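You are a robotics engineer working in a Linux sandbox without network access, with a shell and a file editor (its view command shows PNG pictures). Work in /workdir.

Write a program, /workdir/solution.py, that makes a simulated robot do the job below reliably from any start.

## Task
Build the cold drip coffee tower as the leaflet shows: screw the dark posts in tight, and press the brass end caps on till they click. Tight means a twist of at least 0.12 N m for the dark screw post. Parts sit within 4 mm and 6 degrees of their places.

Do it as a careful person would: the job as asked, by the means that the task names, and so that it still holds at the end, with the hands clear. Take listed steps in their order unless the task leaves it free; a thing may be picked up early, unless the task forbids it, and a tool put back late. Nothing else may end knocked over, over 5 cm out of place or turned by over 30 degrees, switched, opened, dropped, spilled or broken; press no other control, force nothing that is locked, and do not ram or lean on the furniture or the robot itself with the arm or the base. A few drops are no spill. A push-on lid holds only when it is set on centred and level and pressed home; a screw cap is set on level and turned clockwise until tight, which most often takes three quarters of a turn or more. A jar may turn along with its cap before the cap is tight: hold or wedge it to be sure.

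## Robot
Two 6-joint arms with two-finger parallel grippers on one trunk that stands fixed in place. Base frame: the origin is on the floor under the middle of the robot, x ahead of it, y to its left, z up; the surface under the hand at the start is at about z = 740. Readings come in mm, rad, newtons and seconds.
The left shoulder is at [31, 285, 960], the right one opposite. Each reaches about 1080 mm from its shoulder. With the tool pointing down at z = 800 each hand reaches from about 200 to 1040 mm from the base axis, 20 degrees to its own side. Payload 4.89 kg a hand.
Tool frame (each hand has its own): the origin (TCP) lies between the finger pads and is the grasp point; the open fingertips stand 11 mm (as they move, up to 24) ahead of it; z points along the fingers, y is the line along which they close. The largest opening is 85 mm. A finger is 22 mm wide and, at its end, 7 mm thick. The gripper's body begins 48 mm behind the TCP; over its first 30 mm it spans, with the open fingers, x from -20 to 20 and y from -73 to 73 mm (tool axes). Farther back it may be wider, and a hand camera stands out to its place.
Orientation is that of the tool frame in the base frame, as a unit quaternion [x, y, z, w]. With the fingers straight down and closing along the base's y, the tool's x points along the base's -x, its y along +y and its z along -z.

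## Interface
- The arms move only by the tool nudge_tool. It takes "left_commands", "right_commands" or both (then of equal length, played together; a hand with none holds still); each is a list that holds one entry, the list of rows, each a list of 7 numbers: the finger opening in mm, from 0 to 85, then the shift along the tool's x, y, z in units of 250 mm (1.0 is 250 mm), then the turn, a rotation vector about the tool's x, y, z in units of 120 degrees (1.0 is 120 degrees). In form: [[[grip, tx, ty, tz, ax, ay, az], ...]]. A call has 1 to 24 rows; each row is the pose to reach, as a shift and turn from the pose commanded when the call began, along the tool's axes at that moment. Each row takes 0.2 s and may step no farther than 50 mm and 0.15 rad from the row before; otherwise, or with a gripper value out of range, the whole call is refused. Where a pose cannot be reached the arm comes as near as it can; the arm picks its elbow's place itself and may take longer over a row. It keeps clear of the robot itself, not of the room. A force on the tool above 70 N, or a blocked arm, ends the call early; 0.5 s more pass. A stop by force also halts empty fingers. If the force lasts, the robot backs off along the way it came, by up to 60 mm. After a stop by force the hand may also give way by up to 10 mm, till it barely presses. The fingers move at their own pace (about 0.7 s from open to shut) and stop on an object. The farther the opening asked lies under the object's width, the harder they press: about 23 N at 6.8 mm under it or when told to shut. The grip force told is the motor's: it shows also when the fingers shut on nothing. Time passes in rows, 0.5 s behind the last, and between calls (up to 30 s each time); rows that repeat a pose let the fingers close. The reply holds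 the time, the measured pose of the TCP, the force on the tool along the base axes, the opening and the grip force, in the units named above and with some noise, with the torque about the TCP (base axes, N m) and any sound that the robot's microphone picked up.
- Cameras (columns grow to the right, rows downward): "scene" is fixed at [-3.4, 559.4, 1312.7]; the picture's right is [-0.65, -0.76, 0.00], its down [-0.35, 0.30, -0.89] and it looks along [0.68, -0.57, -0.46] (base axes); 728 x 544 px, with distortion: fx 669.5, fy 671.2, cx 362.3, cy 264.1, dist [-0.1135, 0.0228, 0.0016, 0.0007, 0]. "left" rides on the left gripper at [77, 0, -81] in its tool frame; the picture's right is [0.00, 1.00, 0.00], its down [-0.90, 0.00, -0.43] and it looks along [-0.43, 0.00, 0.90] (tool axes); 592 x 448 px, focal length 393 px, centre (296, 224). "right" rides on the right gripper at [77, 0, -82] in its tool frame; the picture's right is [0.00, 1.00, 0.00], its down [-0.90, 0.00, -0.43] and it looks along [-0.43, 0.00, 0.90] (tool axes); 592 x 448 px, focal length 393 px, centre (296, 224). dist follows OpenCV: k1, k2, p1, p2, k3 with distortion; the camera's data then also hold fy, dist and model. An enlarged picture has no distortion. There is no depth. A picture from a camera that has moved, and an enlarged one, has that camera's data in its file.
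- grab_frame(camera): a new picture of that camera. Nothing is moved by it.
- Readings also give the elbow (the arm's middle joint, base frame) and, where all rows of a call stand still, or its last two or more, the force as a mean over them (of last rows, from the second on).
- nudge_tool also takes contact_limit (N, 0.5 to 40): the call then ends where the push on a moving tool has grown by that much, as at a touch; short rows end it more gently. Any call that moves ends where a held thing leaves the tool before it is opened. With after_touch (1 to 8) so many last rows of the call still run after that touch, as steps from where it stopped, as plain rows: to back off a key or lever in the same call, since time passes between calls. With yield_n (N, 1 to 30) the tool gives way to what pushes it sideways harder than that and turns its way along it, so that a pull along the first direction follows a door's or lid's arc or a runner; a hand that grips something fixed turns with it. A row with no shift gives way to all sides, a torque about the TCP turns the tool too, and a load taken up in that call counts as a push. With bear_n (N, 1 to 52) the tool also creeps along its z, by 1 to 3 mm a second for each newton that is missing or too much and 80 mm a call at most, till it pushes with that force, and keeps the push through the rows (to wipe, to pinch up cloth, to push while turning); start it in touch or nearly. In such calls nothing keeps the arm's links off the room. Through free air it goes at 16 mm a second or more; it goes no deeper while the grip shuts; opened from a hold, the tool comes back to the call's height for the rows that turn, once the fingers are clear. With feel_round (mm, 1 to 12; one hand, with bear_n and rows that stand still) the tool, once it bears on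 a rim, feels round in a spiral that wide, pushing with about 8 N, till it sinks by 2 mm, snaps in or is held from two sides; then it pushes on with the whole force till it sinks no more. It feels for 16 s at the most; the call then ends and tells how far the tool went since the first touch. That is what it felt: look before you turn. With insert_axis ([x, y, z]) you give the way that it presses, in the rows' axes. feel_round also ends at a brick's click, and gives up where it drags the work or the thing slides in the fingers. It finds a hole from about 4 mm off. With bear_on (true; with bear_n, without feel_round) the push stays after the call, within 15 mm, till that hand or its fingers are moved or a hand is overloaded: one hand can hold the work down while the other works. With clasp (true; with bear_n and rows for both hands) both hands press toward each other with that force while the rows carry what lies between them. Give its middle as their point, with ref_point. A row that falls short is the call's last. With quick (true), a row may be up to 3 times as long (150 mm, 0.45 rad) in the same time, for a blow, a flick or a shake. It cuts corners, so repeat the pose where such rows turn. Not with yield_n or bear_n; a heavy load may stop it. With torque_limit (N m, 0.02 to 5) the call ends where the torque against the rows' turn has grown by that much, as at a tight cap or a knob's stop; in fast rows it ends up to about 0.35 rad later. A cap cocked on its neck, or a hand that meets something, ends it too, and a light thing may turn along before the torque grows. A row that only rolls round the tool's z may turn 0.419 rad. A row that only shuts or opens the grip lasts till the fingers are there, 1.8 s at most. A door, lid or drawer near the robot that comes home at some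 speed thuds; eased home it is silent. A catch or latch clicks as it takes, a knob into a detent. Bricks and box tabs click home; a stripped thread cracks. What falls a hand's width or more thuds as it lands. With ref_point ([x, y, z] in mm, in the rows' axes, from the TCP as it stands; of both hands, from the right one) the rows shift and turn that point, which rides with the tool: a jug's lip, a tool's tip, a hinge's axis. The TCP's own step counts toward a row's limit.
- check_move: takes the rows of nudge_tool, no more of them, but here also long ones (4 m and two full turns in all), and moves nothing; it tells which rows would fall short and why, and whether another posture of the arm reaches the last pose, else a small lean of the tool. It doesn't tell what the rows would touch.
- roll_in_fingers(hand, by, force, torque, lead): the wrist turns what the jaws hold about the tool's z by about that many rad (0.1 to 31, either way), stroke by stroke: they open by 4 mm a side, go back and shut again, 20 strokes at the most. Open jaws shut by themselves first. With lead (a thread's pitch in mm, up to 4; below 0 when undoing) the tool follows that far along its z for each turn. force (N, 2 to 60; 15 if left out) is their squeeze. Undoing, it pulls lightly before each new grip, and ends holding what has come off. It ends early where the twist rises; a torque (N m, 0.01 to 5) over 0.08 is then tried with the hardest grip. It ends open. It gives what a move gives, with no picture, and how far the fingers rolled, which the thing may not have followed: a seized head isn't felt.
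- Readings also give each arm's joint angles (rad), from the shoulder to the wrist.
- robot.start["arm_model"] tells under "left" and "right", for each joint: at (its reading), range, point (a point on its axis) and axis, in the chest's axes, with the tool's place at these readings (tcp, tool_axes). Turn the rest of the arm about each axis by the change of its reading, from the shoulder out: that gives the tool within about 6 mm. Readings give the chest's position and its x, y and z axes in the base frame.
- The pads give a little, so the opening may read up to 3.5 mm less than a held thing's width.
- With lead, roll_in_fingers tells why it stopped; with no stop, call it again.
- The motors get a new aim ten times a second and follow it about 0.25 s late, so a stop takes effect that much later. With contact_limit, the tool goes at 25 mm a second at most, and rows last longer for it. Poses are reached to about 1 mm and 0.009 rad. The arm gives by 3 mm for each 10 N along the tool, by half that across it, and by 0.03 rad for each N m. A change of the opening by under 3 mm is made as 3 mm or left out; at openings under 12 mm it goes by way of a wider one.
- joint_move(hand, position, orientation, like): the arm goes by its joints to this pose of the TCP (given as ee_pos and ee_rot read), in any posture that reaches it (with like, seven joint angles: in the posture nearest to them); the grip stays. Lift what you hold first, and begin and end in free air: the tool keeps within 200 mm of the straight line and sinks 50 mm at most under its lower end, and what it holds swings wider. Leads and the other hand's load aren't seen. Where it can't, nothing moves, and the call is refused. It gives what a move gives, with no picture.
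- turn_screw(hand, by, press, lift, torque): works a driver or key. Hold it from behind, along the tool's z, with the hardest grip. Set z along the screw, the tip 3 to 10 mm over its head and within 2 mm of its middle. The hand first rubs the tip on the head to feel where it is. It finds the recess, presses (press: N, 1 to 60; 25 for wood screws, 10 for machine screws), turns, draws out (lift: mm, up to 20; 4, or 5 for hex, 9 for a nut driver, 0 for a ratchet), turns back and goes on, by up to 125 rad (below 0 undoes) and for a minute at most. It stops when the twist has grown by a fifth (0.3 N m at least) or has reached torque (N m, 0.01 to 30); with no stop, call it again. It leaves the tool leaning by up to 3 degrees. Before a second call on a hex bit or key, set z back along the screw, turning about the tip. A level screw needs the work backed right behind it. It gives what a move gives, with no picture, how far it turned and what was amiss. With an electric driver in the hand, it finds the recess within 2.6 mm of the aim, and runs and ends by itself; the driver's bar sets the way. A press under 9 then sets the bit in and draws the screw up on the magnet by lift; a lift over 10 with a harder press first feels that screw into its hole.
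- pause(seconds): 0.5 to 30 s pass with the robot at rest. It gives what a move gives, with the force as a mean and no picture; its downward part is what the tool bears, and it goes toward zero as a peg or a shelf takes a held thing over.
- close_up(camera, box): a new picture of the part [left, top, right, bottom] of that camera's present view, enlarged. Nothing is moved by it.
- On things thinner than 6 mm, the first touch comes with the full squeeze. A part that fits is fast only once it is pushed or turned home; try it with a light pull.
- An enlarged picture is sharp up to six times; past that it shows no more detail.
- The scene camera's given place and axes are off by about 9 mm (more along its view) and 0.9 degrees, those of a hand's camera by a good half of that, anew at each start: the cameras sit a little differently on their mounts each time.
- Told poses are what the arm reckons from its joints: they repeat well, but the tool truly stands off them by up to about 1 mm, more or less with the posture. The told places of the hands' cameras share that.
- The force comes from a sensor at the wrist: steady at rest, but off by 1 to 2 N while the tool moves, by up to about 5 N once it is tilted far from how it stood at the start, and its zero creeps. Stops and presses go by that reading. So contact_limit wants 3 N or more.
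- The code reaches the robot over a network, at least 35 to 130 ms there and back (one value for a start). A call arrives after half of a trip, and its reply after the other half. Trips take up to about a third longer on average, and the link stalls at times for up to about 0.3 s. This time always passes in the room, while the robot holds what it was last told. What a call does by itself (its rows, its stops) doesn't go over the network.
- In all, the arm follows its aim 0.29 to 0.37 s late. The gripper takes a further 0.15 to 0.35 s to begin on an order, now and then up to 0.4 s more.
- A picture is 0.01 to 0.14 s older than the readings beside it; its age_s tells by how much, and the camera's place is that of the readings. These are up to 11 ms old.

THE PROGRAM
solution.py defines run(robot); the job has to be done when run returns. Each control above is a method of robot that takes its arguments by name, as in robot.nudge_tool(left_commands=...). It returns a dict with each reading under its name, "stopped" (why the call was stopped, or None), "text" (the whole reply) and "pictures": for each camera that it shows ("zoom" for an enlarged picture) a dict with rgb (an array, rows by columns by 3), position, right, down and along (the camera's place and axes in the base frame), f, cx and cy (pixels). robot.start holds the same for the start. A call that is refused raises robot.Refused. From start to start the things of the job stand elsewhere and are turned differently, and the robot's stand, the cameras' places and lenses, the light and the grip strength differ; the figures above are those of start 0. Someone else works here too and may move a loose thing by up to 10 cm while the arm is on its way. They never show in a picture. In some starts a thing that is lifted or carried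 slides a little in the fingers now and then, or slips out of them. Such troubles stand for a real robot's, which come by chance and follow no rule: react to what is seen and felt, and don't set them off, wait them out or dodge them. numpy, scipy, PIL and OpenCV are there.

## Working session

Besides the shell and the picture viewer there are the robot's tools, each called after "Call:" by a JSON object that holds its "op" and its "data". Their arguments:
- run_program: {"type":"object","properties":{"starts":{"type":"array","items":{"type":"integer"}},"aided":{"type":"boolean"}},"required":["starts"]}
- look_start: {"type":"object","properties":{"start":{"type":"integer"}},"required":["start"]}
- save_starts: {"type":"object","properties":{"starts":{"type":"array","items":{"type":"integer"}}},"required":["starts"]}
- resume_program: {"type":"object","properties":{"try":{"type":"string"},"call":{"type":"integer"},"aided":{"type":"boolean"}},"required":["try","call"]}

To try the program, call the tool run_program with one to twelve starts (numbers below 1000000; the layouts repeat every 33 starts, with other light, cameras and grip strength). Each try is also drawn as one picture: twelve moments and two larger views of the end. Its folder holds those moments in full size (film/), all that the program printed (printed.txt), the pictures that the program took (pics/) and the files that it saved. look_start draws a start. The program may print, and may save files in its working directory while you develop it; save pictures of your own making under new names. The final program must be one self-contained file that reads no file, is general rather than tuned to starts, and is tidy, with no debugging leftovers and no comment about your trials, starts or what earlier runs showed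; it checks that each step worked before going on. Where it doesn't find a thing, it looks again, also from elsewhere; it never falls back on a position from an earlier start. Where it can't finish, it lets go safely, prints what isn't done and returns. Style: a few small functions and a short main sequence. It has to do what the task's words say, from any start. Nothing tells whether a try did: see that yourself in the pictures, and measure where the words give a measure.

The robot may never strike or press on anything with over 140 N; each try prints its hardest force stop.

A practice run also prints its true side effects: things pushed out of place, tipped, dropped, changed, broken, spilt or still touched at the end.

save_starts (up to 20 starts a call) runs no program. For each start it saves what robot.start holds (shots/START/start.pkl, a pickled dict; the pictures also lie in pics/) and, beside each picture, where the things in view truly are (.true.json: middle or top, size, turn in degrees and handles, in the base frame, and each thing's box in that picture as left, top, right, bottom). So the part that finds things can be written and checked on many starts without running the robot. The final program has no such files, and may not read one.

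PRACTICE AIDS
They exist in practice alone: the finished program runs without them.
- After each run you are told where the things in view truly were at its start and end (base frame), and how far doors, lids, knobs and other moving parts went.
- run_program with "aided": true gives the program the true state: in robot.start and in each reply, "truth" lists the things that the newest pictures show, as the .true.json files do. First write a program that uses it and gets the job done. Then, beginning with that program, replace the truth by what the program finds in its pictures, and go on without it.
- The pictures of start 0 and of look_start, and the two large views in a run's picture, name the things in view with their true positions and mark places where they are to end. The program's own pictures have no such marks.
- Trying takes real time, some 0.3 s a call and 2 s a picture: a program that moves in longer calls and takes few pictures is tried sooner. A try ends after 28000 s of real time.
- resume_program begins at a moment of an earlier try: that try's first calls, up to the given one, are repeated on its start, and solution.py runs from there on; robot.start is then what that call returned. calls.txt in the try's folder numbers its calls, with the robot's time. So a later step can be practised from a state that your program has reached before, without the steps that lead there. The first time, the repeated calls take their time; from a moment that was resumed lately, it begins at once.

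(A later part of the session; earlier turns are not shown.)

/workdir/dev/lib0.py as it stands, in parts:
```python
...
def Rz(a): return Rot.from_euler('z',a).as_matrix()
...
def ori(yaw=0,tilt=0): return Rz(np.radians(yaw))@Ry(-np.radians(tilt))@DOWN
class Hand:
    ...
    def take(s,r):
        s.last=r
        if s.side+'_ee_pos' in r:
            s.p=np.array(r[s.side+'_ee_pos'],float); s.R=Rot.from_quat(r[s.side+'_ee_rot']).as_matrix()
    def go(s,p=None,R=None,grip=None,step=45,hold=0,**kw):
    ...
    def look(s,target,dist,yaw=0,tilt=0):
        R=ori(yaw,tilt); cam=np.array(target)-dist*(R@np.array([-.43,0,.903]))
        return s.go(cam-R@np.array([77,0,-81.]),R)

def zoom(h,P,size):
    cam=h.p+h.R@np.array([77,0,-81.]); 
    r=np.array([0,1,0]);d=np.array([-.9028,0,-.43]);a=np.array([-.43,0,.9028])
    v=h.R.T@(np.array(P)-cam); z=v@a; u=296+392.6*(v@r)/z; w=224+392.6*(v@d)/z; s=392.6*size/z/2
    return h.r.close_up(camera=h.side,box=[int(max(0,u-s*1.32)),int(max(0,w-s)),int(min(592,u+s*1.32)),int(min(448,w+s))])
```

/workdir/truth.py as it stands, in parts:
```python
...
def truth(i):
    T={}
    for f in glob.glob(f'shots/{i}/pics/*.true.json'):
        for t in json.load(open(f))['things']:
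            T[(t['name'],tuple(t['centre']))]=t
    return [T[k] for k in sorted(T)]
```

```bash
cd /workdir/dev; cat p1_geometry.py p2_kinds.py; cat lib0.py util.py
```

```text
"""Builds the cold drip coffee tower of the leaflet with two arms and their hand cameras.

Lengths are in mm and angles in rad. A pose is a 4 x 4 matrix in the robot's base frame.
A part's own frame has its origin under the middle of the part and z up along its axis.
"""
import cv2
import numpy as np
from scipy import ndimage
from scipy.spatial.transform import Rotation

DEG = np.pi / 180
UP = np.array([0.0, 0.0, 1.0])
TABLE = 740.0


# ---------------------------------------------------------------- poses

def pose(shift=(0, 0, 0), turn=(0, 0, 0)):
    """The pose with that origin and that rotation vector."""
    T = np.eye(4)
    T[:3, :3] = cv2.Rodrigues(np.array(turn, float))[0]
    T[:3, 3] = shift
    return T


def upright(x, y, z, yaw=0.0):
    return pose((x, y, z), (0, 0, yaw))


def inv(T):
    return np.linalg.inv(T)


def apply(T, points):
    return np.asarray(points, float) @ T[:3, :3].T + T[:3, 3]


def moved(T, shift):
    """The pose T shifted along the base axes."""
    return pose(shift) @ T


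def turn_of(T):
    return Rotation.from_matrix(T[:3, :3]).as_rotvec()


def yaw_of(T):
    return np.arctan2(T[1, 0], T[0, 0])


def tilt_of(T):
    return np.arccos(np.clip(T[2, 2], -1, 1))


def norm(v):
    return np.linalg.norm(v, axis=-1)


def unit(v):
    return v / np.maximum(norm(v), 1e-9)[..., None]


def wrap(angle, period=2 * np.pi):
    return (angle + period / 2) % period - period / 2


def between(A, B, parts):
    """Poses at the given fractions of the straight way from A to B."""
    parts = np.asarray(parts, float)[:, None]
    T = np.tile(A, (len(parts), 1, 1))
    T[:, :3, :3] = A[:3, :3] @ Rotation.from_rotvec(parts * turn_of(inv(A) @ B)).as_matrix()
    T[:, :3, 3] += parts * (B[:3, 3] - A[:3, 3])
    return T


# ---------------------------------------------------------------- the kit

def ring(x, y, z, radius, count):
    """Points on a level circle and their tangents."""
    a = (np.arange(count) + 0.5) * 2 * np.pi / count
    return np.c_[x + radius * np.cos(a), y + radius * np.sin(a), z + 0 * a], np.c_[-np.sin(a), np.cos(a), 0 * a]


def stack(curves):
    return np.vstack([c[0] for c in curves]), np.vstack([c[1] for c in curves])


class Round:
    """A turned part, given by (radius, height) pairs from its foot to its top."""

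    def __init__(self, name, colour, profile, width, grip, rests=((0, 0),), rims=()):
        self.name, self.colour, self.rests, self.rims = name, colour, rests, rims
        self.width, self.grip = width, grip
        self.r, self.z = np.array(profile, float).T
        self.height, self.radius = self.z[-1], self.r.max()
        self.middle = UP * self.height / 2
        self.size = np.hypot(self.radius, self.height / 2)
        self.levels = np.unique(np.r_[self.z[1:] - 0.02, self.z[:-1] + 0.02, np.arange(0.5, self.height, 1.5)])

    def radius_at(self, z):
        return np.interp(z, self.z + 1e-6 * np.arange(len(self.z)), self.r, left=0, right=0)

    def gap(self, points):
        """Distance from points in the part's frame to the part."""
        r, z = np.hypot(points[..., 0], points[..., 1]), points[..., 2]
        best = np.full(r.shape, np.inf)
        for r0, z0, r1, z1 in zip(np.r_[0, self.r], np.r_[0, self.z], np.r_[self.r, 0], np.r_[self.z, self.height]):
            t = np.clip(((r - r0) * (r1 - r0) + (z - z0) * (z1 - z0)) / ((r1 - r0) ** 2 + (z1 - z0) ** 2), 0, 1)
            best = np.minimum(best, np.hypot(r - r0 - t * (r1 - r0), z - z0 - t * (z1 - z0)))
        return np.where(r < self.radius_at(z), -best, best)

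    def balls(self):
        """Balls (x, y, z, radius) that trace the part's skin."""
        heights = np.linspace(2, self.height - 2, int(self.height / 9) + 2)
        points = np.vstack([ring(0, 0, z, max(self.radius_at(z) - 2, 0), 10)[0] for z in heights])
        return np.c_[points, np.full(len(points), 2.0)]

    def cuts(self, points, eye):
        """For the sight lines to these points: whether the part lies before the point, and anywhere on the line."""
        way = points - eye
        t = (self.levels - eye[2]) / np.where(abs(way[:, 2:]) < 1e-6, 1e-6, way[:, 2:])
        t = np.c_[t, -(way[:, :2] @ eye[:2]) / np.maximum(norm(way[:, :2]) ** 2, 1e-9)]
        on = eye + t[..., None] * way[:, None]
        hit = norm(on[..., :2]) < self.radius_at(on[..., 2]) - 0.25
        return (hit & (t < 1)).any(1), hit.any(1)

    def edges(self, eye):
        """The edges seen from eye: points, tangents, and which of them belong to the outline."""
        curves = [ring(0, 0, z, r, int(12 + 1.3 * r)) for r, z in [*zip(self.r, self.z), *self.rims]]
        away, bearing = max(norm(eye[:2]), 1e-6), np.arctan2(eye[1], eye[0])
        for r0, z0, r1, z1 in zip(self.r, self.z, self.r[1:], self.z[1:]):
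            cosine = (r0 + (r1 - r0) * (eye[2] - z0) / (z1 - z0)) / away if z1 - z0 > 1 else 2
            for a in bearing + np.arccos(cosine) * np.array([-1, 1]) if abs(cosine) < 1 else ():
                ends = np.array([[r * np.cos(a), r * np.sin(a), z] for r, z in ((r0, z0), (r1, z1))])
                count = int((z1 - z0) / 4) + 1
                t = (np.arange(count)[:, None] + 0.5) / count
                curves.append((ends[0] + t * (ends[1] - ends[0]), np.tile(unit(ends[1] - ends[0]), (count, 1))))
        points, tangents = stack(curves)
        hidden, inner = self.cuts(points, eye)
        seen = ~inner | (points[:, 2] > self.height - 0.5) if self.colour == 'glass' else ~hidden
        return points[seen], tangents[seen], ~inner[seen]


class Slab:
    """A board with round holes (x, y, radius) in its top."""

    def __init__(self, name, colour, box, holes=(), through=0):
        self.name, self.colour, self.holes, self.through = name, colour, holes, through
        self.half, self.height = np.array(box) / 2, box[2]
        self.middle = UP * self.height / 2
        self.size = norm(self.half)

    def gap(self, points):
        q = abs(points - self.middle) - self.half
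        gap = norm(np.maximum(q, 0)) + np.minimum(q.max(-1), 0)
        return np.maximum(gap, self.through - norm(points[..., :2])) if self.through else gap

    def border(self, z, inset=0.0, count=14):
        a, b = self.half[:2] - inset
        corners = np.array([[a, b, z], [-a, b, z], [-a, -b, z], [a, -b, z]])
        t = (np.arange(count)[:, None] + 0.5) / count
        return stack([(p + t * (q - p), np.tile(unit(q - p), (count, 1))) for p, q in zip(corners, np.roll(corners, -1, 0))])

    def balls(self):
        points = np.vstack([self.border(self.height / 2, inset, 10)[0] for inset in (5, 19, 33)])
        return np.c_[points, np.full(len(points), self.height / 2)]

    def edges(self, eye):
        rim = self.border(self.height)
        points, tangents = stack([rim] + [ring(x, y, self.height, r, int(10 + 0.7 * r)) for x, y, r in self.holes])
        return points, tangents, np.arange(len(points)) < len(rim[0])


CORNERS = np.array([[72, 45], [-72, 45], [-72, -45], [72, -45]], float)
RACK_ROWS = {'dark': -30.0, 'pale': 30.0}
RACK_SLOTS = (-84.0, -28.0, 28.0, 84.0)

BASE = Slab('base', 'dark', (190, 130, 20), [(0, 0, 33.3)] + [(x, y, r) for x, y in CORNERS for r in (4.2, 7.5)])
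PLATE = Slab('plate', 'dark', (184, 124, 10), [(0, 0, 21.9)] + [(x, y, 5.6) for x, y in CORNERS], through=22)
RACK = Slab('rack', 'pale', (224, 110, 20))
STAND = Slab('stand', 'pale', (180, 74, 42), [(-42, 0, 22), (42, 0, 22)])
LEAFLET = Slab('leaflet', 'white', (250, 340, 4))

DARK_POST = Round('dark post', 'dark', [(4, 0), (4, 8), (11, 8), (11, 112), (4.9, 112), (4.9, 134), (3, 138)], 22, 96)
PALE_POST = Round('pale post', 'pale', [(11, 0), (11, 131), (4.9, 131), (4.9, 153), (3, 157)], 22, 115)
CARAFE = Round('carafe', 'glass', [(32, 0), (32, 46), (26, 64), (27, 76)], 54, 70)
FUNNEL = Round('funnel', 'glass', [(4, 0), (4, 6), (20, 16), (21, 26), (28, 26), (28, 86)], 56, 70)
BASKET = Round('basket', 'steel', [(24, 0), (24, 70)], 48, 62, rims=[(22, 70)])
SCREEN = Round('screen', 'brass', [(20, 0), (20, 3), (6, 3), (6, 23)], 12, 16)
CAP = Round('cap', 'brass', [(11.5, 0), (11.5, 15), (9, 21), (3, 25)], 23, 10)
GLOBE = Round('globe', 'glass', [(7, 0), (7, 20), (21, 32), (21, 42), (32, 50), (41, 78), (35, 104), (27, 114), (27, 126)], 54, 120)
LID = Round('lid', 'pale', [(22, 0), (22, 8), (29, 8), (29, 14), (8.5, 14), (8.5, 25), (11.5, 28), (10.5, 35)], 22, 28)


class Thing:
    """Something on the table: its kind and where it was last seen."""

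    def __init__(self, kind, where):
        self.kind, self.pose, self.fitted = kind, where, False

    @property
    def middle(self):
        return apply(self.pose, self.kind.middle)

import numpy as np, time, os
from scipy.spatial.transform import Rotation as Rot
def Rz(a): return Rot.from_euler('z',a).as_matrix()
def Ry(a): return Rot.from_euler('y',a).as_matrix()
DOWN=np.diag([-1.,1,-1])
def ori(yaw=0,tilt=0): return Rz(np.radians(yaw))@Ry(-np.radians(tilt))@DOWN
class Hand:
    def __init__(s,robot,side):
        s.r=robot; s.side=side; s.grip=85; s.take(robot.start); s.cp,s.cR=s.p.copy(),s.R.copy()
    def take(s,r):
        s.last=r
        if s.side+'_ee_pos' in r:
            s.p=np.array(r[s.side+'_ee_pos'],float); s.R=Rot.from_quat(r[s.side+'_ee_rot']).as_matrix()
    def go(s,p=None,R=None,grip=None,step=45,hold=0,**kw):
        p=s.cp if p is None else np.array(p,float); R=s.cR if R is None else R
        if grip is not None: s.grip=grip
        while True:
            d=s.cR.T@(p-s.cp); w=Rot.from_matrix(s.cR.T@R).as_rotvec()
            n=max(1,int(np.ceil(max(np.linalg.norm(d)/step,np.linalg.norm(w)/0.14))))
            m=min(n,24-hold)
            rows=[[s.grip,*(d*k/n/250),*(w*k/n/np.radians(120))] for k in range(1,m+1)]
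            rows+=[rows[-1]]*hold
            t=time.time()
            r=s.r.nudge_tool(**{s.side+'_commands':[[list(map(float,x)) for x in rows]]},**kw)
            s.take(r)
            s.cp=s.cp+s.cR@d*m/n; s.cR=s.cR@Rot.from_rotvec(w*m/n).as_matrix()
            print(s.side,'go',len(rows),'rows %.1fs'%(time.time()-t),'t',r['t'],'err',(s.p-s.cp).round(1),np.degrees(Rot.from_matrix(s.R@s.cR.T).as_rotvec()).round(2),'F',r[s.side+'_ft_force'],'w',r[s.side+'_gripper_width'],r[s.side+'_grip_force'],r['stopped'])
            if np.linalg.norm(s.p-s.cp)>3 and not kw: s.cp,s.cR=s.p.copy(),s.R.copy(); print('SHORT',r['text'][-300:]); return r
            if r['stopped']: s.cp,s.cR=s.p.copy(),s.R.copy(); return r
            if m==n: return r
    def look(s,target,dist,yaw=0,tilt=0):
        R=ori(yaw,tilt); cam=np.array(target)-dist*(R@np.array([-.43,0,.903]))
        return s.go(cam-R@np.array([77,0,-81.]),R)

def zoom(h,P,size):
    cam=h.p+h.R@np.array([77,0,-81.]); 
    r=np.array([0,1,0]);d=np.array([-.9028,0,-.43]);a=np.array([-.43,0,.9028])
    v=h.R.T@(np.array(P)-cam); z=v@a; u=296+392.6*(v@r)/z; w=224+392.6*(v@d)/z; s=392.6*size/z/2
    return h.r.close_up(camera=h.side,box=[int(max(0,u-s*1.32)),int(max(0,w-s)),int(min(592,u+s*1.32)),int(min(448,w+s))])
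import json,glob,os,sys,pickle
import numpy as np, cv2
from PIL import Image
def loadpic(f):
    d=json.load(open(f[:-4]+'.json')); d={k:(np.array(v) if isinstance(v,list) else v) for k,v in d.items()}
    d['rgb']=np.array(Image.open(f).convert('RGB')); return d
def sheet(ims,out,cols=3,w=None):
    w=w or ims[0].shape[1]; h=int(ims[0].shape[0]*w/ims[0].shape[1])
    M=np.zeros((h*((len(ims)+cols-1)//cols),w*cols,3),np.uint8)
    for i,im in enumerate(ims): M[(i//cols)*h:(i//cols+1)*h,(i%cols)*w:(i%cols+1)*w]=cv2.resize(im,(w,h),interpolation=cv2.INTER_AREA)
    Image.fromarray(M).save(out)
def dots(im,uv,col=(255,0,0),r=1):
    for u in uv:
        if np.all(np.abs(u)<5000): cv2.circle(im,(int(u[0]*16),int(u[1]*16)),int(r*16),col,-1,cv2.LINE_AA,4)
```

```bash
cd /workdir/dev; cat p3_vision.py t_cal.py; cat ../solution.py
```

```text
# ---------------------------------------------------------------- pictures

def ramp(x, low, high):
    return np.clip((x - low) / (high - low), 0, 1)


def chroma(rgb):
    """Per pixel: log of red over green, of blue over green, and of green."""
    red, green, blue = np.log(cv2.GaussianBlur(rgb.astype(np.float32), (0, 0), 1.2) + 6).transpose(2, 0, 1)
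    return np.dstack([red - green, blue - green, green])


def table_tint(views):
    """The table's colour as one camera sees it: the commonest among the greener pixels."""
    c = np.vstack([v.chroma[::4, ::4].reshape(-1, 3) for v in views])
    c = c[(c[:, 2] > np.percentile(c[:, 2], 25))]
    c = c[c[:, 0] + 0.3 * c[:, 1] < np.percentile(c[:, 0] + 0.3 * c[:, 1], 45)]
    tint = np.median(c, 0)
    return np.median(c[norm(c[:, :2] - tint[:2]) < 0.04], 0)


COLOURS = {
    'table': lambda u, v, l: ramp(np.hypot(u, v), 0.055, 0.03),
    'glass': lambda u, v, l: ramp(v - u, 0.02, 0.05) * ramp(u, 0.09, 0.05) * ramp(l, -0.9, -0.6),
    'dark': lambda u, v, l: ramp(u, 0.22, 0.32) * ramp(l, -0.3, -0.48) * ramp(v, -0.5, -0.38),
    'pale': lambda u, v, l: ramp(u, 0.17, 0.26) * ramp(l, -0.65, -0.45) * ramp(v, -0.5, -0.38) * ramp(v, -0.1, -0.17),
    'brass': lambda u, v, l: ramp(v, -0.3, -0.45),
    'coffee': lambda u, v, l: ramp(u, 0.18, 0.28) * ramp(v, -0.1, -0.05) * ramp(l, -0.6, -0.8),
    'white': lambda u, v, l: ramp(u, 0.06, 0.1) * ramp(u, 0.3, 0.22) * ramp(v, -0.04, 0.0) * ramp(l, -0.4, -0.2),
}


class View:
    """One picture of a hand's camera."""

    def __init__(self, hand, picture):
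        self.hand, self.rgb, self.f = hand, picture['rgb'], picture['f']
        self.centre = np.array([picture['cx'], picture['cy']]) - 0.5
        axes = np.c_[picture['right'], picture['down'], picture['along']]
        self.told = pose(picture['position'], Rotation.from_matrix(axes).as_rotvec())
        self.tool, self.width = hand.pose, hand.width
        self.chroma = chroma(self.rgb)
        smooth = cv2.GaussianBlur(self.rgb.astype(np.float32), (0, 0), 1.0)
        self.smooth = 2 * smooth - smooth.mean(2, keepdims=True)
        self.maps = {}

    @property
    def pose(self):
        return self.told @ self.hand.mount_error

    def project(self, points):
        """Pixels of points given in the camera's frame."""
        return self.centre + self.f * points[..., :2] / np.maximum(points[..., 2:], 1.0)

    def pixels(self, points):
        return self.project(apply(inv(self.pose), points))

    def clear(self):
        """1 where the picture is not covered by the hand's own fingers."""
        if 'clear' not in self.maps:
            mask = np.ones(self.rgb.shape[:2], np.float32)
            y, tip = self.width / 2, finger_tip(self.width)
            for side in (-1, 1):
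                for xs, ys, zs in (((-12, 12), (y - 1, y + 14), (tip + 1, -40)), ((-19, 19), (y - 2, y + 34), (tip - 34, -60))):
                    box = np.array([[a, side * b, c] for a in xs for b in ys for c in zs])
                    corners = np.clip(self.pixels(apply(self.tool, box)), -9000, 9000).astype(np.int32)
                    cv2.fillConvexPoly(mask, cv2.convexHull(corners), 0)
            self.maps['clear'] = mask
        return self.maps['clear']

    def colour(self, name):
        """How much each pixel looks like that material, from 0 to 1."""
        if name not in self.maps:
            u, v, l = (self.chroma - self.hand.table_tint).transpose(2, 0, 1)
            table = l[np.hypot(u, v) < 0.03]
            l = l - (np.percentile(table, 60) if table.size > 3000 else 0)
            self.maps[name] = COLOURS[name](u, v, l).astype(np.float32)
        return self.maps[name]


def sample(image, pixels):
    pixels = np.clip(pixels, -9000, 9000).astype(np.float32)
    return cv2.remap(image, pixels[..., 0], pixels[..., 1], cv2.INTER_LINEAR)


# ---------------------------------------------------------------- fitting a part's edges to pictures

class Edges:
    """A part's edges in one picture, and what the picture shows across each of them."""

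    def __init__(self, kind, where, view, keep=None):
        self.view, self.kind = view, kind
        seen_from = inv(view.pose) @ where
        points, tangents, outline = kind.edges(inv(seen_from)[:3, 3])
        at = view.project(apply(seen_from, points))
        size = np.array(view.rgb.shape[1::-1])
        ok = (at > 4).all(1) & (at < size - 5).all(1) & (sample(view.clear(), at[None])[0] > 0.5)
        ok &= keep(points) if keep else True
        self.points, self.at, self.outline = points[ok], at[ok], outline[ok]
        self.along = unit(view.project(apply(seen_from, self.points + 0.1 * tangents[ok])) - self.at)
        self.normal = self.along[:, ::-1] * [1, -1]
        inside = view.project(apply(seen_from, self.points * [0, 0, 0.96] + 0.04 * kind.middle))
        self.normal *= np.where(((self.at - inside) * self.normal).sum(1) < 0, -1, 1)[:, None]
        self.scale = view.f / max(apply(seen_from, kind.middle)[2], 1.0)

    def shift(self, seen_from):
        """How far each edge moves across itself, in pixels, with the part at this pose in the camera's frame."""
        return ((self.view.project(apply(seen_from, self.points)) - self.at) * self.normal).sum(1)

    def across(self, image, offsets):
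        line = self.at[:, None] + offsets[:, None] * self.normal[:, None]
        return sum(sample(image, line + k * self.along[:, None]) for k in (-1.5, 0, 1.5)) / 3

    def steps(self, offsets):
        """The strength of the picture's edge at each offset."""
        return norm(self.across(self.view.smooth, offsets + 1) - self.across(self.view.smooth, offsets - 1))

    def nearest(self, window):
        """The offset of the best edge within the window, and whether there is one."""
        offsets = np.arange(-window - 1, window + 1.1, 0.5)
        g = self.steps(offsets)
        peaks = (g[:, 1:-1] >= g[:, 2:]) & (g[:, 1:-1] >= g[:, :-2])
        i = 1 + np.argmax(peaks * np.sqrt(g[:, 1:-1]) * np.exp(-(offsets[1:-1] / window) ** 2), 1)
        a, b, c = (g[np.arange(len(i)), i + k] for k in (-1, 0, 1))
        return offsets[i] + 0.5 * np.clip((a - c) / (2 * (a - 2 * b + c) - 1e-6), -0.5, 0.5), (b > 3.5) & (b >= np.maximum(a, c))

    def evidence(self, offsets, by_colour):
        """From 0 to 1, how well the picture agrees with each edge lying at each offset."""
        if not by_colour:
            g = self.steps(offsets)
            return g / (g + 12)
        colour, depth = self.view.colour(self.kind.colour), 2.5 * self.scale
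        return (self.across(colour, offsets - depth) - self.across(colour, offsets + depth)) * self.outline[:, None]


def edges_in(kind, where, views, keep=None):
    return [e for e in (Edges(kind, where, v, keep) for v in views) if len(e.points) > 8]


def displaced(kind, where, motion):
    """The pose after a shift and a turn about the part's middle, both along the base axes."""
    middle = apply(where, kind.middle)
    return pose(middle + motion[:3], motion[3:]) @ pose(-middle) @ where


def slopes(edges, where, freedom):
    """How far each edge moves for each of the motions in freedom."""
    seen = inv(edges.view.pose)
    return np.stack([edges.shift(seen @ displaced(edges.kind, where, 0.01 * m)) * 100 for m in freedom], 1)


def scan(kind, where, views, freedom, by_colour=False, keep=None, count=15):
    """Tries every mix of the motions in freedom; gives the pose that agrees best with the pictures, and its score."""
    freedom = np.array(freedom, float)
    mixes = np.stack(np.meshgrid(*[np.linspace(-1, 1, count)] * len(freedom)), -1).reshape(-1, len(freedom))
    total, points = np.zeros(len(mixes)), 0
    for e in edges_in(kind, where, views, keep):
        slope = slopes(e, where, freedom)
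        span = int(min(abs(slope).sum(1).max(), 250)) + 2
        evidence = e.evidence(np.arange(-span, span + 1.0), by_colour)
        evidence = ndimage.maximum_filter1d(evidence, 1 + 2 * int(np.median(norm(slope)) / count), 1)
        index = np.clip(np.rint(mixes @ slope.T).astype(int) + span, 0, 2 * span)
        total += evidence[np.arange(len(slope)), index].sum(1)
        points += e.outline.sum() if by_colour else len(slope)
    score = total / (points + 10) - 0.01 * norm(mixes) ** 2
    return displaced(kind, where, mixes[np.argmax(score)] @ freedom), score.max()


def robust_step(slope, miss, so_far, trust, softness):
    """The least-squares step that ignores stray edges and, weakly, keeps each unknown near its first guess."""
    step = np.zeros(slope.shape[1])
    for _ in range(6):
        weight = 1 / (1 + ((miss - slope @ step) / softness) ** 2)
        step = np.linalg.solve(slope.T * weight @ slope + trust * np.eye(len(step)), slope.T * weight @ miss - trust * so_far)
    return step


def refine(kind, where, views, freedom, keep=None):
    """Moves the part onto the nearest edges; gives its pose and the share of its edges that the pictures show."""
    freedom = np.array(freedom, float)
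    start, mix, share = where, np.zeros(len(freedom)), 0.0
    for window in (6, 4, 3, 2):
        edges = edges_in(kind, where, views, keep)
        if not edges:
            break
        miss, found = (np.concatenate(x) for x in zip(*[e.nearest(window) for e in edges]))
        slope = np.vstack([slopes(e, where, freedom) for e in edges])
        step = robust_step(slope[found], miss[found], mix, 10.0, window / 3)
        mix += step
        where = displaced(kind, start, mix @ freedom)
        share = np.mean(found & (abs(miss - slope @ step) < 1.5))
    return where, share


def sliding(reach, rise=0.0, turn=0.0):
    """The motions left to a thing that rests on something level."""
    motions = np.diag([reach, reach, rise, 0, 0, turn])[[0, 1, 5, 2]]
    return motions[norm(motions) > 0]


def calibrate(hand, views, things):
    """Finds how the hand's camera truly sits on its mount, from boards seen in several pictures."""
    mount, sizes = np.zeros(6), np.array([8, 8, 8, DEG, DEG, DEG])
    poses, freedom = [t.pose for t in things], sliding(30, 0.5, 10 * DEG)
    rises = np.zeros((len(things), len(freedom)))
    for window in (0, 0, 6, 4, 3, 2, 2):
        rows, misses = [], []
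        for k, thing in enumerate(things):
            for e in edges_in(thing.kind, poses[k], views):
                if window:
                    miss, found = e.nearest(window)
                else:
                    best = scan(thing.kind, poses[k], [e.view], sliding(12, 20))[0]
                    miss, found = e.shift(inv(e.view.pose) @ best), np.full(len(e.at), len(e.at) > 100)
                row = np.zeros((len(miss), 6 + rises.size))
                for j, m in enumerate(np.diag(sizes) / 100):
                    row[:, j] = 100 * e.shift(inv(e.view.told @ pose(*np.split(mount * sizes + m, 2))) @ poses[k])
                row[:, 6 + 4 * k:10 + 4 * k] = slopes(e, poses[k], freedom)
                rows.append(row[found])
                misses.append(miss[found])
        rows, misses = np.vstack(rows), np.concatenate(misses)
        step = robust_step(rows, misses, np.r_[mount, rises.ravel()], 10.0, (window or 9) / 3)
        mount, rises = mount + step[:6], rises + step[6:].reshape(rises.shape)
        poses = [displaced(t.kind, t.pose, r @ freedom) for t, r in zip(things, rises)]
        hand.mount_error = pose(*np.split(mount * sizes, 2))
        for view in views:
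            view.maps.pop('clear', None)
    return poses, np.median(abs(misses - rows @ step))

for m in ('p1_geometry','p2_kinds','p3_vision','util'): exec(open(f'dev/{m}.py').read())
sys.path.insert(0,'.'); from truth import truth
import time
def finger_tip(width): return 11+57.15*(np.sqrt(1-(0.641-(85-width)/114.3)**2)-0.7675)
MOUNT=np.eye(4); MOUNT[:3,:3]=Rotation.from_matrix(np.c_[[0,1,0],[-.9028,0,-.43],[-.43,0,.9028]]).as_matrix(); MOUNT[:3,3]=[77,0,-81]
class H:
    def __init__(s): s.mount_error=np.eye(4); s.width=85; s.pose=None
def views_of(run):
    F=[f for f in sorted(glob.glob(f'{run}/pics/*.png')) if '000_' not in f]
    out=[]
    for fs in (F[:10],F[10:]):
        h=H(); V=[View(h,loadpic(f)) for f in fs]
        for v in V: v.tool=v.told@inv(MOUNT)
        h.table_tint=table_tint(V[:-4]); out.append((h,V))
    return out
if __name__=='__main__':
  for s in range(100,112):
    T=truth(s%33)
    for h,V in views_of(f'runs/007_start{s}'):
        th=[Thing(BASE if 'base' in t['name'] else PLATE,upright(t['centre'][0]+3,t['centre'][1]-2,t['foot_top_z'][0],(t['yaw']+1)*DEG)) for t in T if 'base' in t['name'] or 'plate' in t['name']]
        t0=time.time(); P,r=calibrate(h,V,th)
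        print(s,h.table_tint.round(2),h.mount_error[:3,3].round(1),(turn_of(h.mount_error)/DEG).round(2),'res %.2f'%r,*[np.r_[p[:3,3]-t.pose[:3,3]+[3,-2,0],wrap(yaw_of(p)-yaw_of(t.pose))/DEG+1].round(1) for p,t in zip(P,th)],'%.1fs'%(time.time()-t0))
exec(open('/workdir/dev/lib0.py').read())
def run(robot):
    L,R=Hand(robot,'left'),Hand(robot,'right')
    T=robot.start['truth']
    pl=sorted([t['centre'] for t in T if t['name']=='tower plate'],key=lambda c:c[1])
    L.go([480,400,1130],ori()); R.go([480,-500,1130],ori())
    def at(h,x,y,z,yaw,tilt):
        Q=ori(yaw,tilt); h.go(np.array([x,y,z])-Q@[77,0,-81.],Q,hold=1); robot.grab_frame(camera=h.side)
    for h,sgn,ys in ((R,-1,(-560,-330,-100)),(L,1,(360,110))):
        for y in ys: at(h,500,y,1220,0,-6)
        for y in ys[::-1]: at(h,720,y,1200,0,-4)
        P=np.array(pl[0 if h is R else 1])
        for yaw,tilt,d,off in [(90,-10,400,(0,40)),(-90,-10,400,(40,0)),(0,-25,330,(0,0)),(-sgn*30,15,440,(0,0))]:
            h.look(P+[*off,0],d,yaw,tilt); zoom(h,P,230)
        h.go([480,500*sgn,1130],ori())
```

View /workdir/start0/pics/000_scene.png

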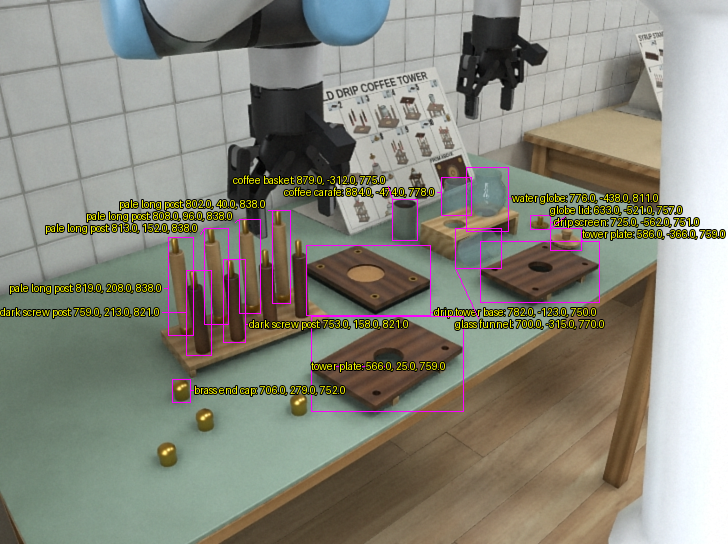

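```bash
cd /workdir; cat truth.py mont.py; python -c "
from truth import truth
import json
for l in (4,):
    for t in truth(l): print(json.dumps(t))
"; ls runs/005_start4/pics | head -60; cat runs/005_start4/printed.txt | tail -5
```

```text
import pickle,json,glob
def truth(i):
    T={}
    for f in glob.glob(f'shots/{i}/pics/*.true.json'):
        for t in json.load(open(f))['things']:
            T[(t['name'],tuple(t['centre']))]=t
    return [T[k] for k in sorted(T)]
import sys
from PIL import Image, ImageDraw
def mont(files,out,cols=3,w=640):
    ims=[Image.open(f).convert('RGB') for f in files]
    h=int(w*ims[0].height/ims[0].width)
    rows=(len(ims)+cols-1)//cols
    M=Image.new('RGB',(cols*w,rows*h))
    for i,im in enumerate(ims):
        im=im.resize((w,h),Image.LANCZOS)
        ImageDraw.Draw(im).text((3,3),files[i][-40:],fill=(255,0,0))
        M.paste(im,((i%cols)*w,(i//cols)*h))
    M.save(out)
if __name__=='__main__':
    mont(sys.argv[4:],sys.argv[1],int(sys.argv[2]),int(sys.argv[3]))
{"name": "brass end cap", "centre": [624.0, 200.0, 752.0], "size": [23.0, 23.0, 25.0], "yaw": -126.0, "tilt": 0, "foot_top_z": [740.0, 765.0], "box": [262, 100, 283, 123]}
{"name": "coffee basket", "centre": [641.0, -222.0, 775.0], "size": [49.0, 47.0, 70.0], "yaw": 179.0, "tilt": 0, "foot_top_z": [740.0, 810.0]}
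{"name": "coffee carafe", "centre": [650.0, -509.0, 778.0], "size": [64.0, 62.0, 76.0], "yaw": -135.0, "tilt": 0, "foot_top_z": [740.0, 816.0]}
{"name": "dark screw post", "centre": [755.0, 133.0, 821.0], "size": [22.0, 22.0, 138.0], "yaw": -91.0, "tilt": 0, "foot_top_z": [752.0, 890.0], "box": [191, 216, 229, 288]}
{"name": "dark screw post", "centre": [757.0, 189.0, 821.0], "size": [22.0, 22.0, 138.0], "yaw": -91.0, "tilt": 0, "foot_top_z": [752.0, 890.0], "box": [248, 217, 275, 290]}
{"name": "drip screen", "centre": [517.0, -400.0, 751.0], "size": [40.0, 40.0, 23.0], "yaw": 12.0, "tilt": 0, "foot_top_z": [740.0, 763.0]}
{"name": "drip tower base", "centre": [569.0, -48.0, 750.0], "size": [190.0, 130.0, 20.0], "yaw": 116.0, "tilt": 0, "foot_top_z": [740.0, 760.0], "box": [0, 0, 146, 155]}
{"name": "glass funnel", "centre": [816.0, -182.0, 783.0], "size": [56.0, 55.0, 86.0], "yaw": 14.0, "tilt": 0, "foot_top_z": [740.0, 826.0]}
{"name": "globe lid", "centre": [542.0, -489.0, 757.0], "size": [58.0, 57.0, 35.0], "yaw": 146.0, "tilt": 0, "foot_top_z": [740.0, 775.0]}
{"name": "pale long post", "centre": [812.0, 20.0, 838.0], "size": [22.0, 22.0, 157.0], "yaw": -91.0, "tilt": 0, "foot_top_z": [760.0, 917.0], "box": [69, 257, 138, 357]}
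{"name": "pale long post", "centre": [814.0, 76.0, 838.0], "size": [22.0, 22.0, 157.0], "yaw": -91.0, "tilt": 0, "foot_top_z": [760.0, 917.0], "box": [131, 258, 188, 340]}
{"name": "pale long post", "centre": [815.0, 132.0, 838.0], "size": [22.0, 22.0, 157.0], "yaw": -91.0, "tilt": 0, "foot_top_z": [760.0, 917.0], "box": [189, 259, 232, 359]}
{"name": "pale long post", "centre": [817.0, 188.0, 838.0], "size": [22.0, 22.0, 157.0], "yaw": -91.0, "tilt": 0, "foot_top_z": [760.0, 917.0], "box": [246, 262, 275, 360]}
{"name": "tower plate", "centre": [522.0, 182.0, 759.0], "size": [184.0, 124.0, 10.0], "yaw": -92.0, "tilt": 0, "foot_top_z": [754.0, 764.0], "box": [153, 0, 348, 77]}
{"name": "tower plate", "centre": [540.0, -270.0, 759.0], "size": [184.0, 124.0, 10.0], "yaw": -90.0, "tilt": 0, "foot_top_z": [754.0, 764.0]}
{"name": "water globe", "centre": [836.0, -344.0, 803.0], "size": [82.0, 80.0, 126.0], "yaw": 164.0, "tilt": 0, "foot_top_z": [740.0, 866.0]}
000_left.json
000_left.png
000_right.json
000_right.png
000_scene.json
000_scene.png
005_zoom.json
005_zoom.png
008_zoom.json
008_zoom.png
012_zoom.json
012_zoom.png
016_zoom.json
016_zoom.png
019_zoom.json
019_zoom.png
023_zoom.json
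023_zoom.png
027_zoom.json
027_zoom.png
031_zoom.json
031_zoom.png
034_zoom.json
034_zoom.png
038_zoom.json
038_zoom.png
042_zoom.json
042_zoom.png
045_zoom.json
045_zoom.png
049_zoom.json
049_zoom.png
053_zoom.json
053_zoom.png
056_zoom.json
056_zoom.png
060_zoom.json
060_zoom.png
065_zoom.json
065_zoom.png
069_zoom.json
069_zoom.png
073_zoom.json
073_zoom.png
076_zoom.json
076_zoom.png
080_zoom.json
080_zoom.png
084_zoom.json
084_zoom.png
087_zoom.json
087_zoom.png
091_zoom.json
091_zoom.png
left go 9 rows 0.9s t 97.5 err [-4.3  2.  -1.2] [-0.24 -1.52  0.19] F [1.1, 0.2, 0.7] w 85.2 0.1 None
left go 3 rows 0.5s t 99.0 err [-2.3  1.  -1.2] [-0.21 -1.41  0.3 ] F [-0.1, -1.0, 0.2] w 85.2 0.1 None
left go 10 rows 1.0s t 101.7 err [ 1.  -0.2 -3.5] [-0.13 -1.47  0.02] F [1.9, 1.8, 0.0] w 85.2 0.1 None
left go 5 rows 0.6s t 103.6 err [-3.3  1.4 -3.7] [-0.32 -1.28  0.01] F [1.4, 1.6, -1.4] w 85.2 0.1 None
left go 9 rows 1.3s t 106.3 err [-9.8  7.3  0.5] [-2.36 -3.48  0.12] F [-0.4, -0.2, 0.2] w 85.2 0.0 None
```

```bash
cd /workdir; python mont.py pics/m.png 5 380 runs/005_start4/pics/*zoom.png; ls pics | head -50; ls runs/001_start0/pics runs/004_start3/pics runs/006_start5/pics | grep png | tr '\n' ' '
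```

```text
m.png
000_left.png 000_right.png 000_scene.png 001_zoom.png 002_zoom.png 003_zoom.png 004_zoom.png 005_zoom.png 000_left.png 000_right.png 000_scene.png 003_right.png 004_zoom.png 007_right.png 008_zoom.png 009_zoom.png 010_zoom.png 011_zoom.png 000_left.png 000_right.png 000_scene.png 003_zoom.png 006_zoom.png 008_zoom.png 011_zoom.png 013_zoom.png 015_zoom.png 018_zoom.png 020_zoom.png 024_zoom.png 026_zoom.png 029_zoom.png 031_zoom.png 033_zoom.png 036_zoom.png 039_zoom.png 041_zoom.png 047_right.png 049_right.png 052_right.png 053_left.png 055_right.png 056_left.png 
```

View /workdir/pics/m.png

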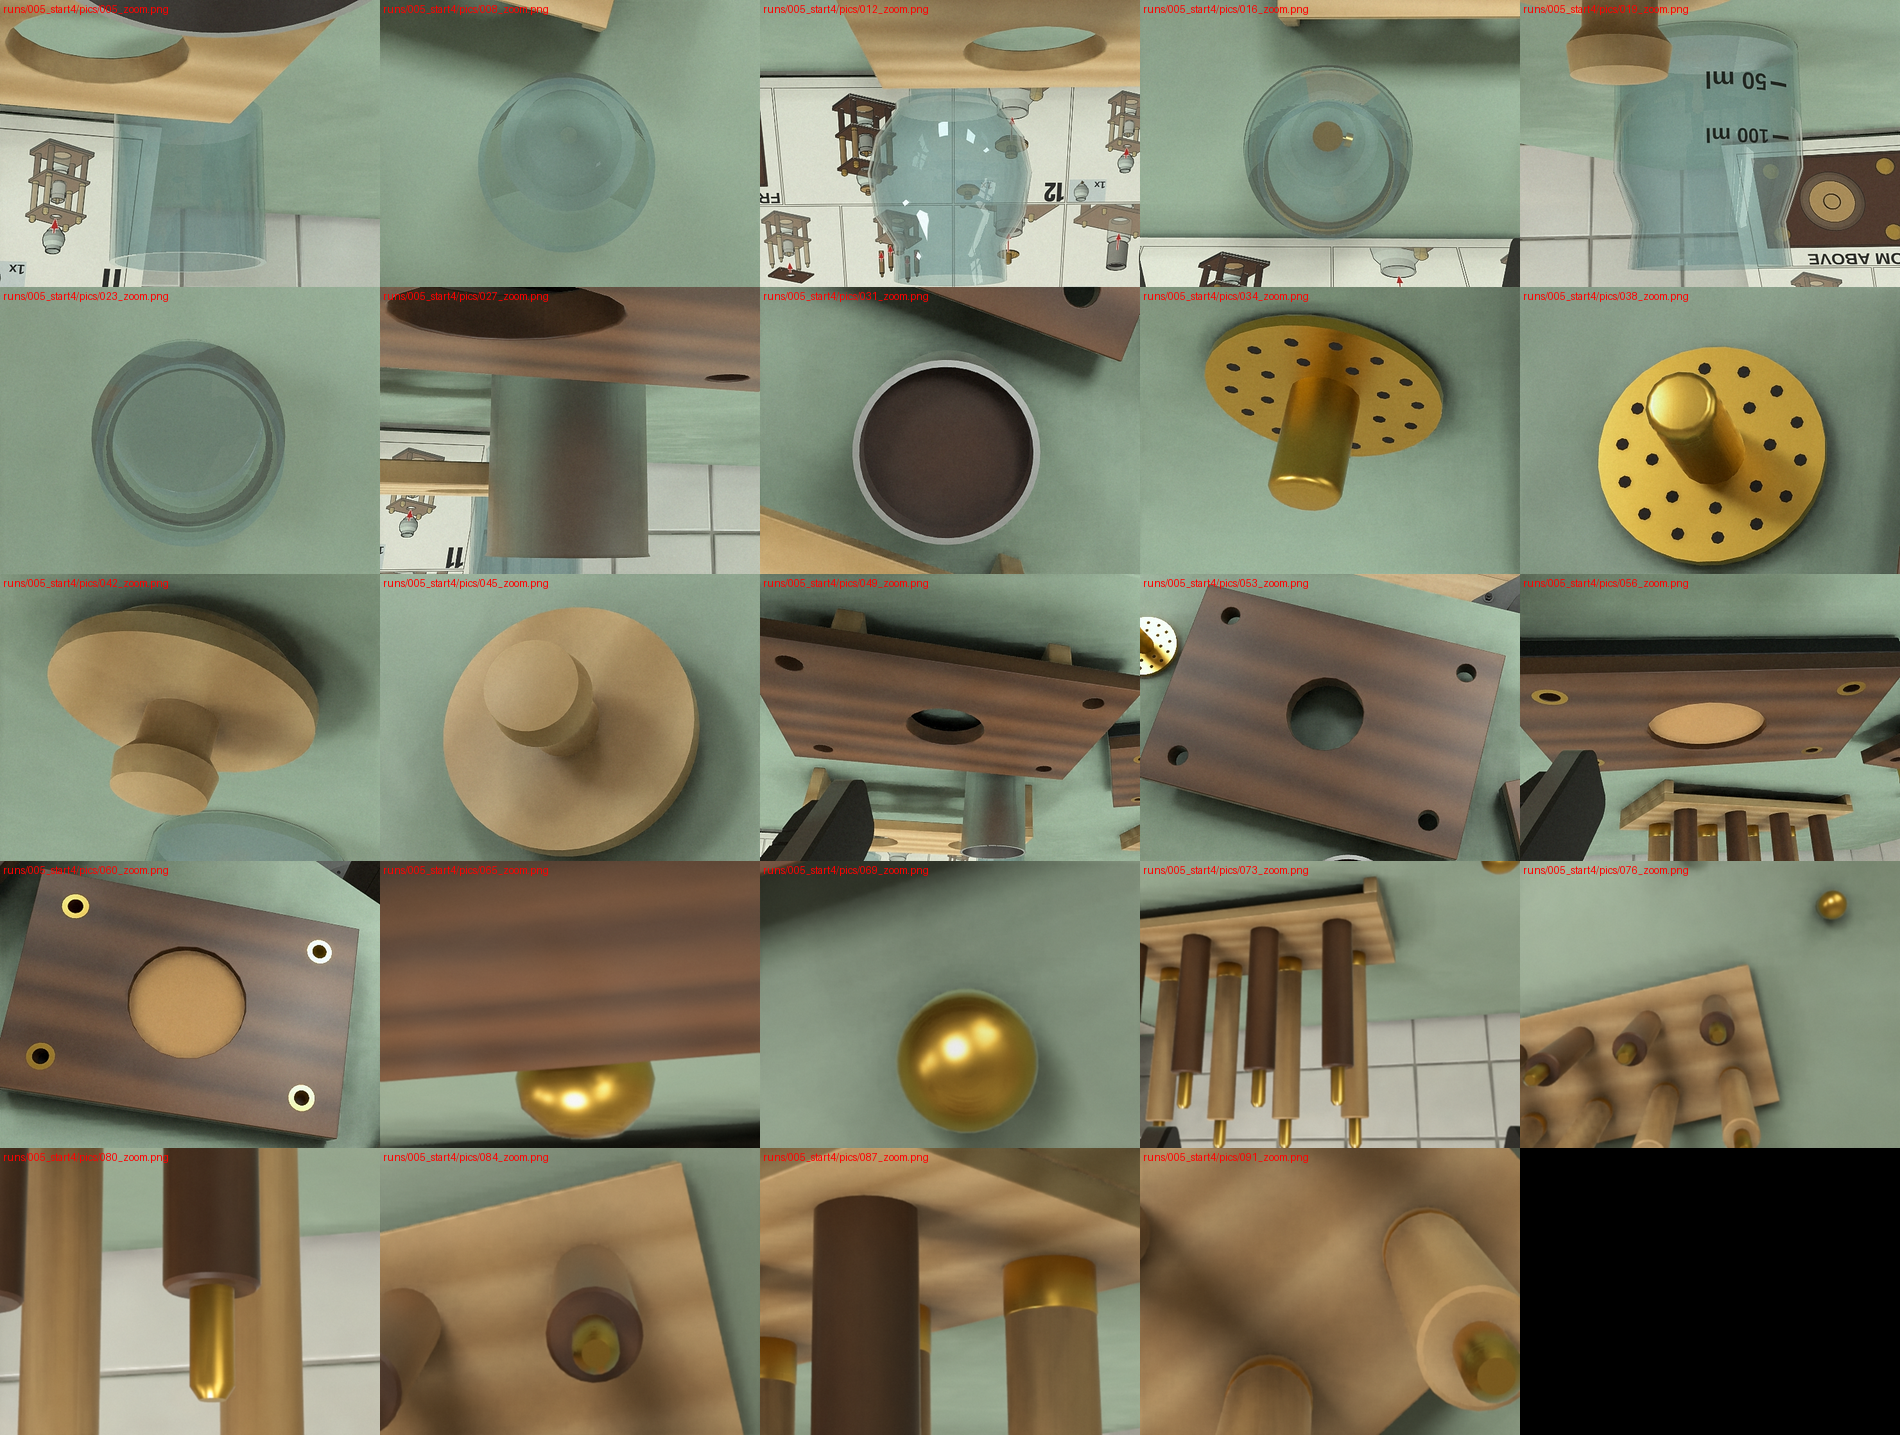

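```bash
cd /workdir; python - <<'E'
s=open('dev/lib0.py').read()
s=s.replace("import numpy as np, time, os","import numpy as np, time, os, builtins\ndef print(*a): builtins.print(*a,file=open('log.txt','a'))")
s+='''
def show(h,r,name=''):
    h.take(r); h.cp,h.cR=h.p.copy(),h.R.copy()
    t=r['text']; i=t.find('chest axes')
    print(name,'t',r['t'],'p',h.p,'F',r[h.side+'_ft_force'],'M',r[h.side+'_wrist_torque'],'w',r[h.side+'_gripper_width'],r[h.side+'_grip_force'],'stopped',r['stopped'],'|',{k:v for k,v in r.items() if not k.startswith(('left_','right_','chest')) and k not in('t','text','pictures','truth','stopped')})
    print('   TEXT',[l for l in t.split('\\n') if not l.startswith(('left_','right_','chest','t:'))])
def tr(r,*names):
    for t in r.get('truth',[]):
        if any(n in t['name'] for n in names): print('   truth',t['name'],t['centre'],t['yaw'],t['tilt'],t['foot_top_z'])
def still(h,n=3,**kw):
    return h.r.nudge_tool(**{h.side+'_commands':[[[h.grip,0,0,0,0,0,0]]*n]},**kw)
'''
open('dev/lib0.py','w').write(s)
E
cat > solution.py <<'E'
exec(open('/workdir/dev/lib0.py').read())
def run(robot):
    L,R=Hand(robot,'left'),Hand(robot,'right')
    b=np.array([569,-48,760.]); Q=Rz(np.radians(116))
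    S=[b+Q@[x,y,0] for x,y in ((72,45),(72,-45),(-72,45),(-72,-45))]
    print(S)
    L.go([757,189,1000],ori(0),grip=36,hold=2)
    L.go([757,189,864],hold=1,contact_limit=10)
    L.go(grip=0,hold=1); show(L,L.last,'grip')
    L.go([757,189,1030],hold=2); show(L,robot.pause(seconds=0.5),'lifted')
    L.go([640,60,1030],hold=1)
    R.look([640,60,945],300,yaw=90,tilt=100); zoom(R,[640,60,985],190); zoom(R,[640,60,925],60);r=robot.grab_frame(camera='right'); tr(r,'dark')
    robot.grab_frame(camera='left')
    R.go([600,-350,1050],ori())
    s=S[1]
    L.go(s+[0,0,200]); L.go(s+[0,0,112+8],hold=2); zoom(L,s,80)
    R.look(s+[0,0,20],300,yaw=90,tilt=60); zoom(R,s+[0,0,10],80)
    show(L,still(L,3,bear_n=10,feel_round=4),'feel')
    zoom(R,s+[0,0,10],80); tr(robot.grab_frame(camera='right'),'dark','base')
    show(L,robot.roll_in_fingers(hand='left',by=3,force=15,lead=1.5,torque=0.2),'roll')
    zoom(R,s+[0,0,10],80); tr(robot.grab_frame(camera='right'),'dark','base')
    show(L,robot.roll_in_fingers(hand='left',by=25,force=15,lead=1.5,torque=0.2),'roll')
    zoom(R,s+[0,0,10],80); tr(robot.grab_frame(camera='right'),'dark','base')
    L.grip=50; L.go(hold=1); L.go(L.p+[0,0,80])
E
```

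```text
(no output)
```

Call:
{"op": "run_program", "data": {"starts": [4], "aided": true}}

```text
start 4: the program ran to its end; ended at 106 s after 28 calls; force stops 0; side effects: dt shelf1 is still touched; picture: runs/008_start4/film.png
truly, at the start (base frame, mm): drip tower base middle [569.0, -48.0, 750.0], turned 116.0 degrees; pale long post middle [817.0, 188.0, 838.0], turned -91.0 degrees; pale long post middle [815.0, 132.0, 838.0], turned -91.0 degrees; pale long post middle [814.0, 76.0, 838.0], turned -91.0 degrees; pale long post middle [812.0, 20.0, 838.0], turned -91.0 degrees; tower plate middle [522.0, 182.0, 759.0], turned -92.0 degrees; tower plate middle [540.0, -270.0, 759.0], turned -90.0 degrees; coffee carafe middle [650.0, -509.0, 778.0], turned -135.0 degrees; glass funnel middle [816.0, -182.0, 783.0], turned 14.0 degrees; coffee basket middle [641.0, -222.0, 775.0], turned 179.0 degrees; drip screen middle [517.0, -400.0, 751.0], turned 12.0 degrees; water globe middle [836.0, -344.0, 803.0], turned 164.0 degrees; globe lid middle [542.0, -489.0, 757.0], turned 146.0 degrees; dark screw post middle [757.0, 189.0, 821.0], turned -91.0 degrees; brass end cap middle [624.0, 200.0, 752.0], turned -126.0 degrees; dark screw post middle [755.0, 133.0, 821.0], turned -91.0 degrees
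truly, at the end (base frame, mm): drip tower base middle [569.0, -47.0, 750.0], turned 117.0 degrees; pale long post middle [817.0, 188.0, 838.0], turned -91.0 degrees; pale long post middle [815.0, 132.0, 838.0], turned -91.0 degrees; pale long post middle [814.0, 76.0, 838.0], turned -91.0 degrees; pale long post middle [812.0, 20.0, 838.0], turned -91.0 degrees; tower plate middle [522.0, 182.0, 759.0], turned -92.0 degrees; tower plate middle [547.0, -274.0, 765.0], turned -87.0 degrees; coffee carafe middle [672.0, -513.0, 778.0], turned -132.0 degrees; glass funnel middle [816.0, -182.0, 783.0], turned 14.0 degrees; coffee basket middle [659.0, -222.0, 775.0], turned 175.0 degrees; drip screen middle [517.0, -400.0, 751.0], turned 12.0 degrees; water globe middle [836.0, -344.0, 803.0], turned 164.0 degrees; globe lid middle [587.0, -509.0, 757.0], turned 168.0 degrees; dark screw post middle [577.0, 37.0, 825.0], turned -85.0 degrees; brass end cap middle [624.0, 200.0, 752.0], turned -126.0 degrees; dark screw post middle [755.0, 133.0, 821.0], turned -91.0 degrees
```

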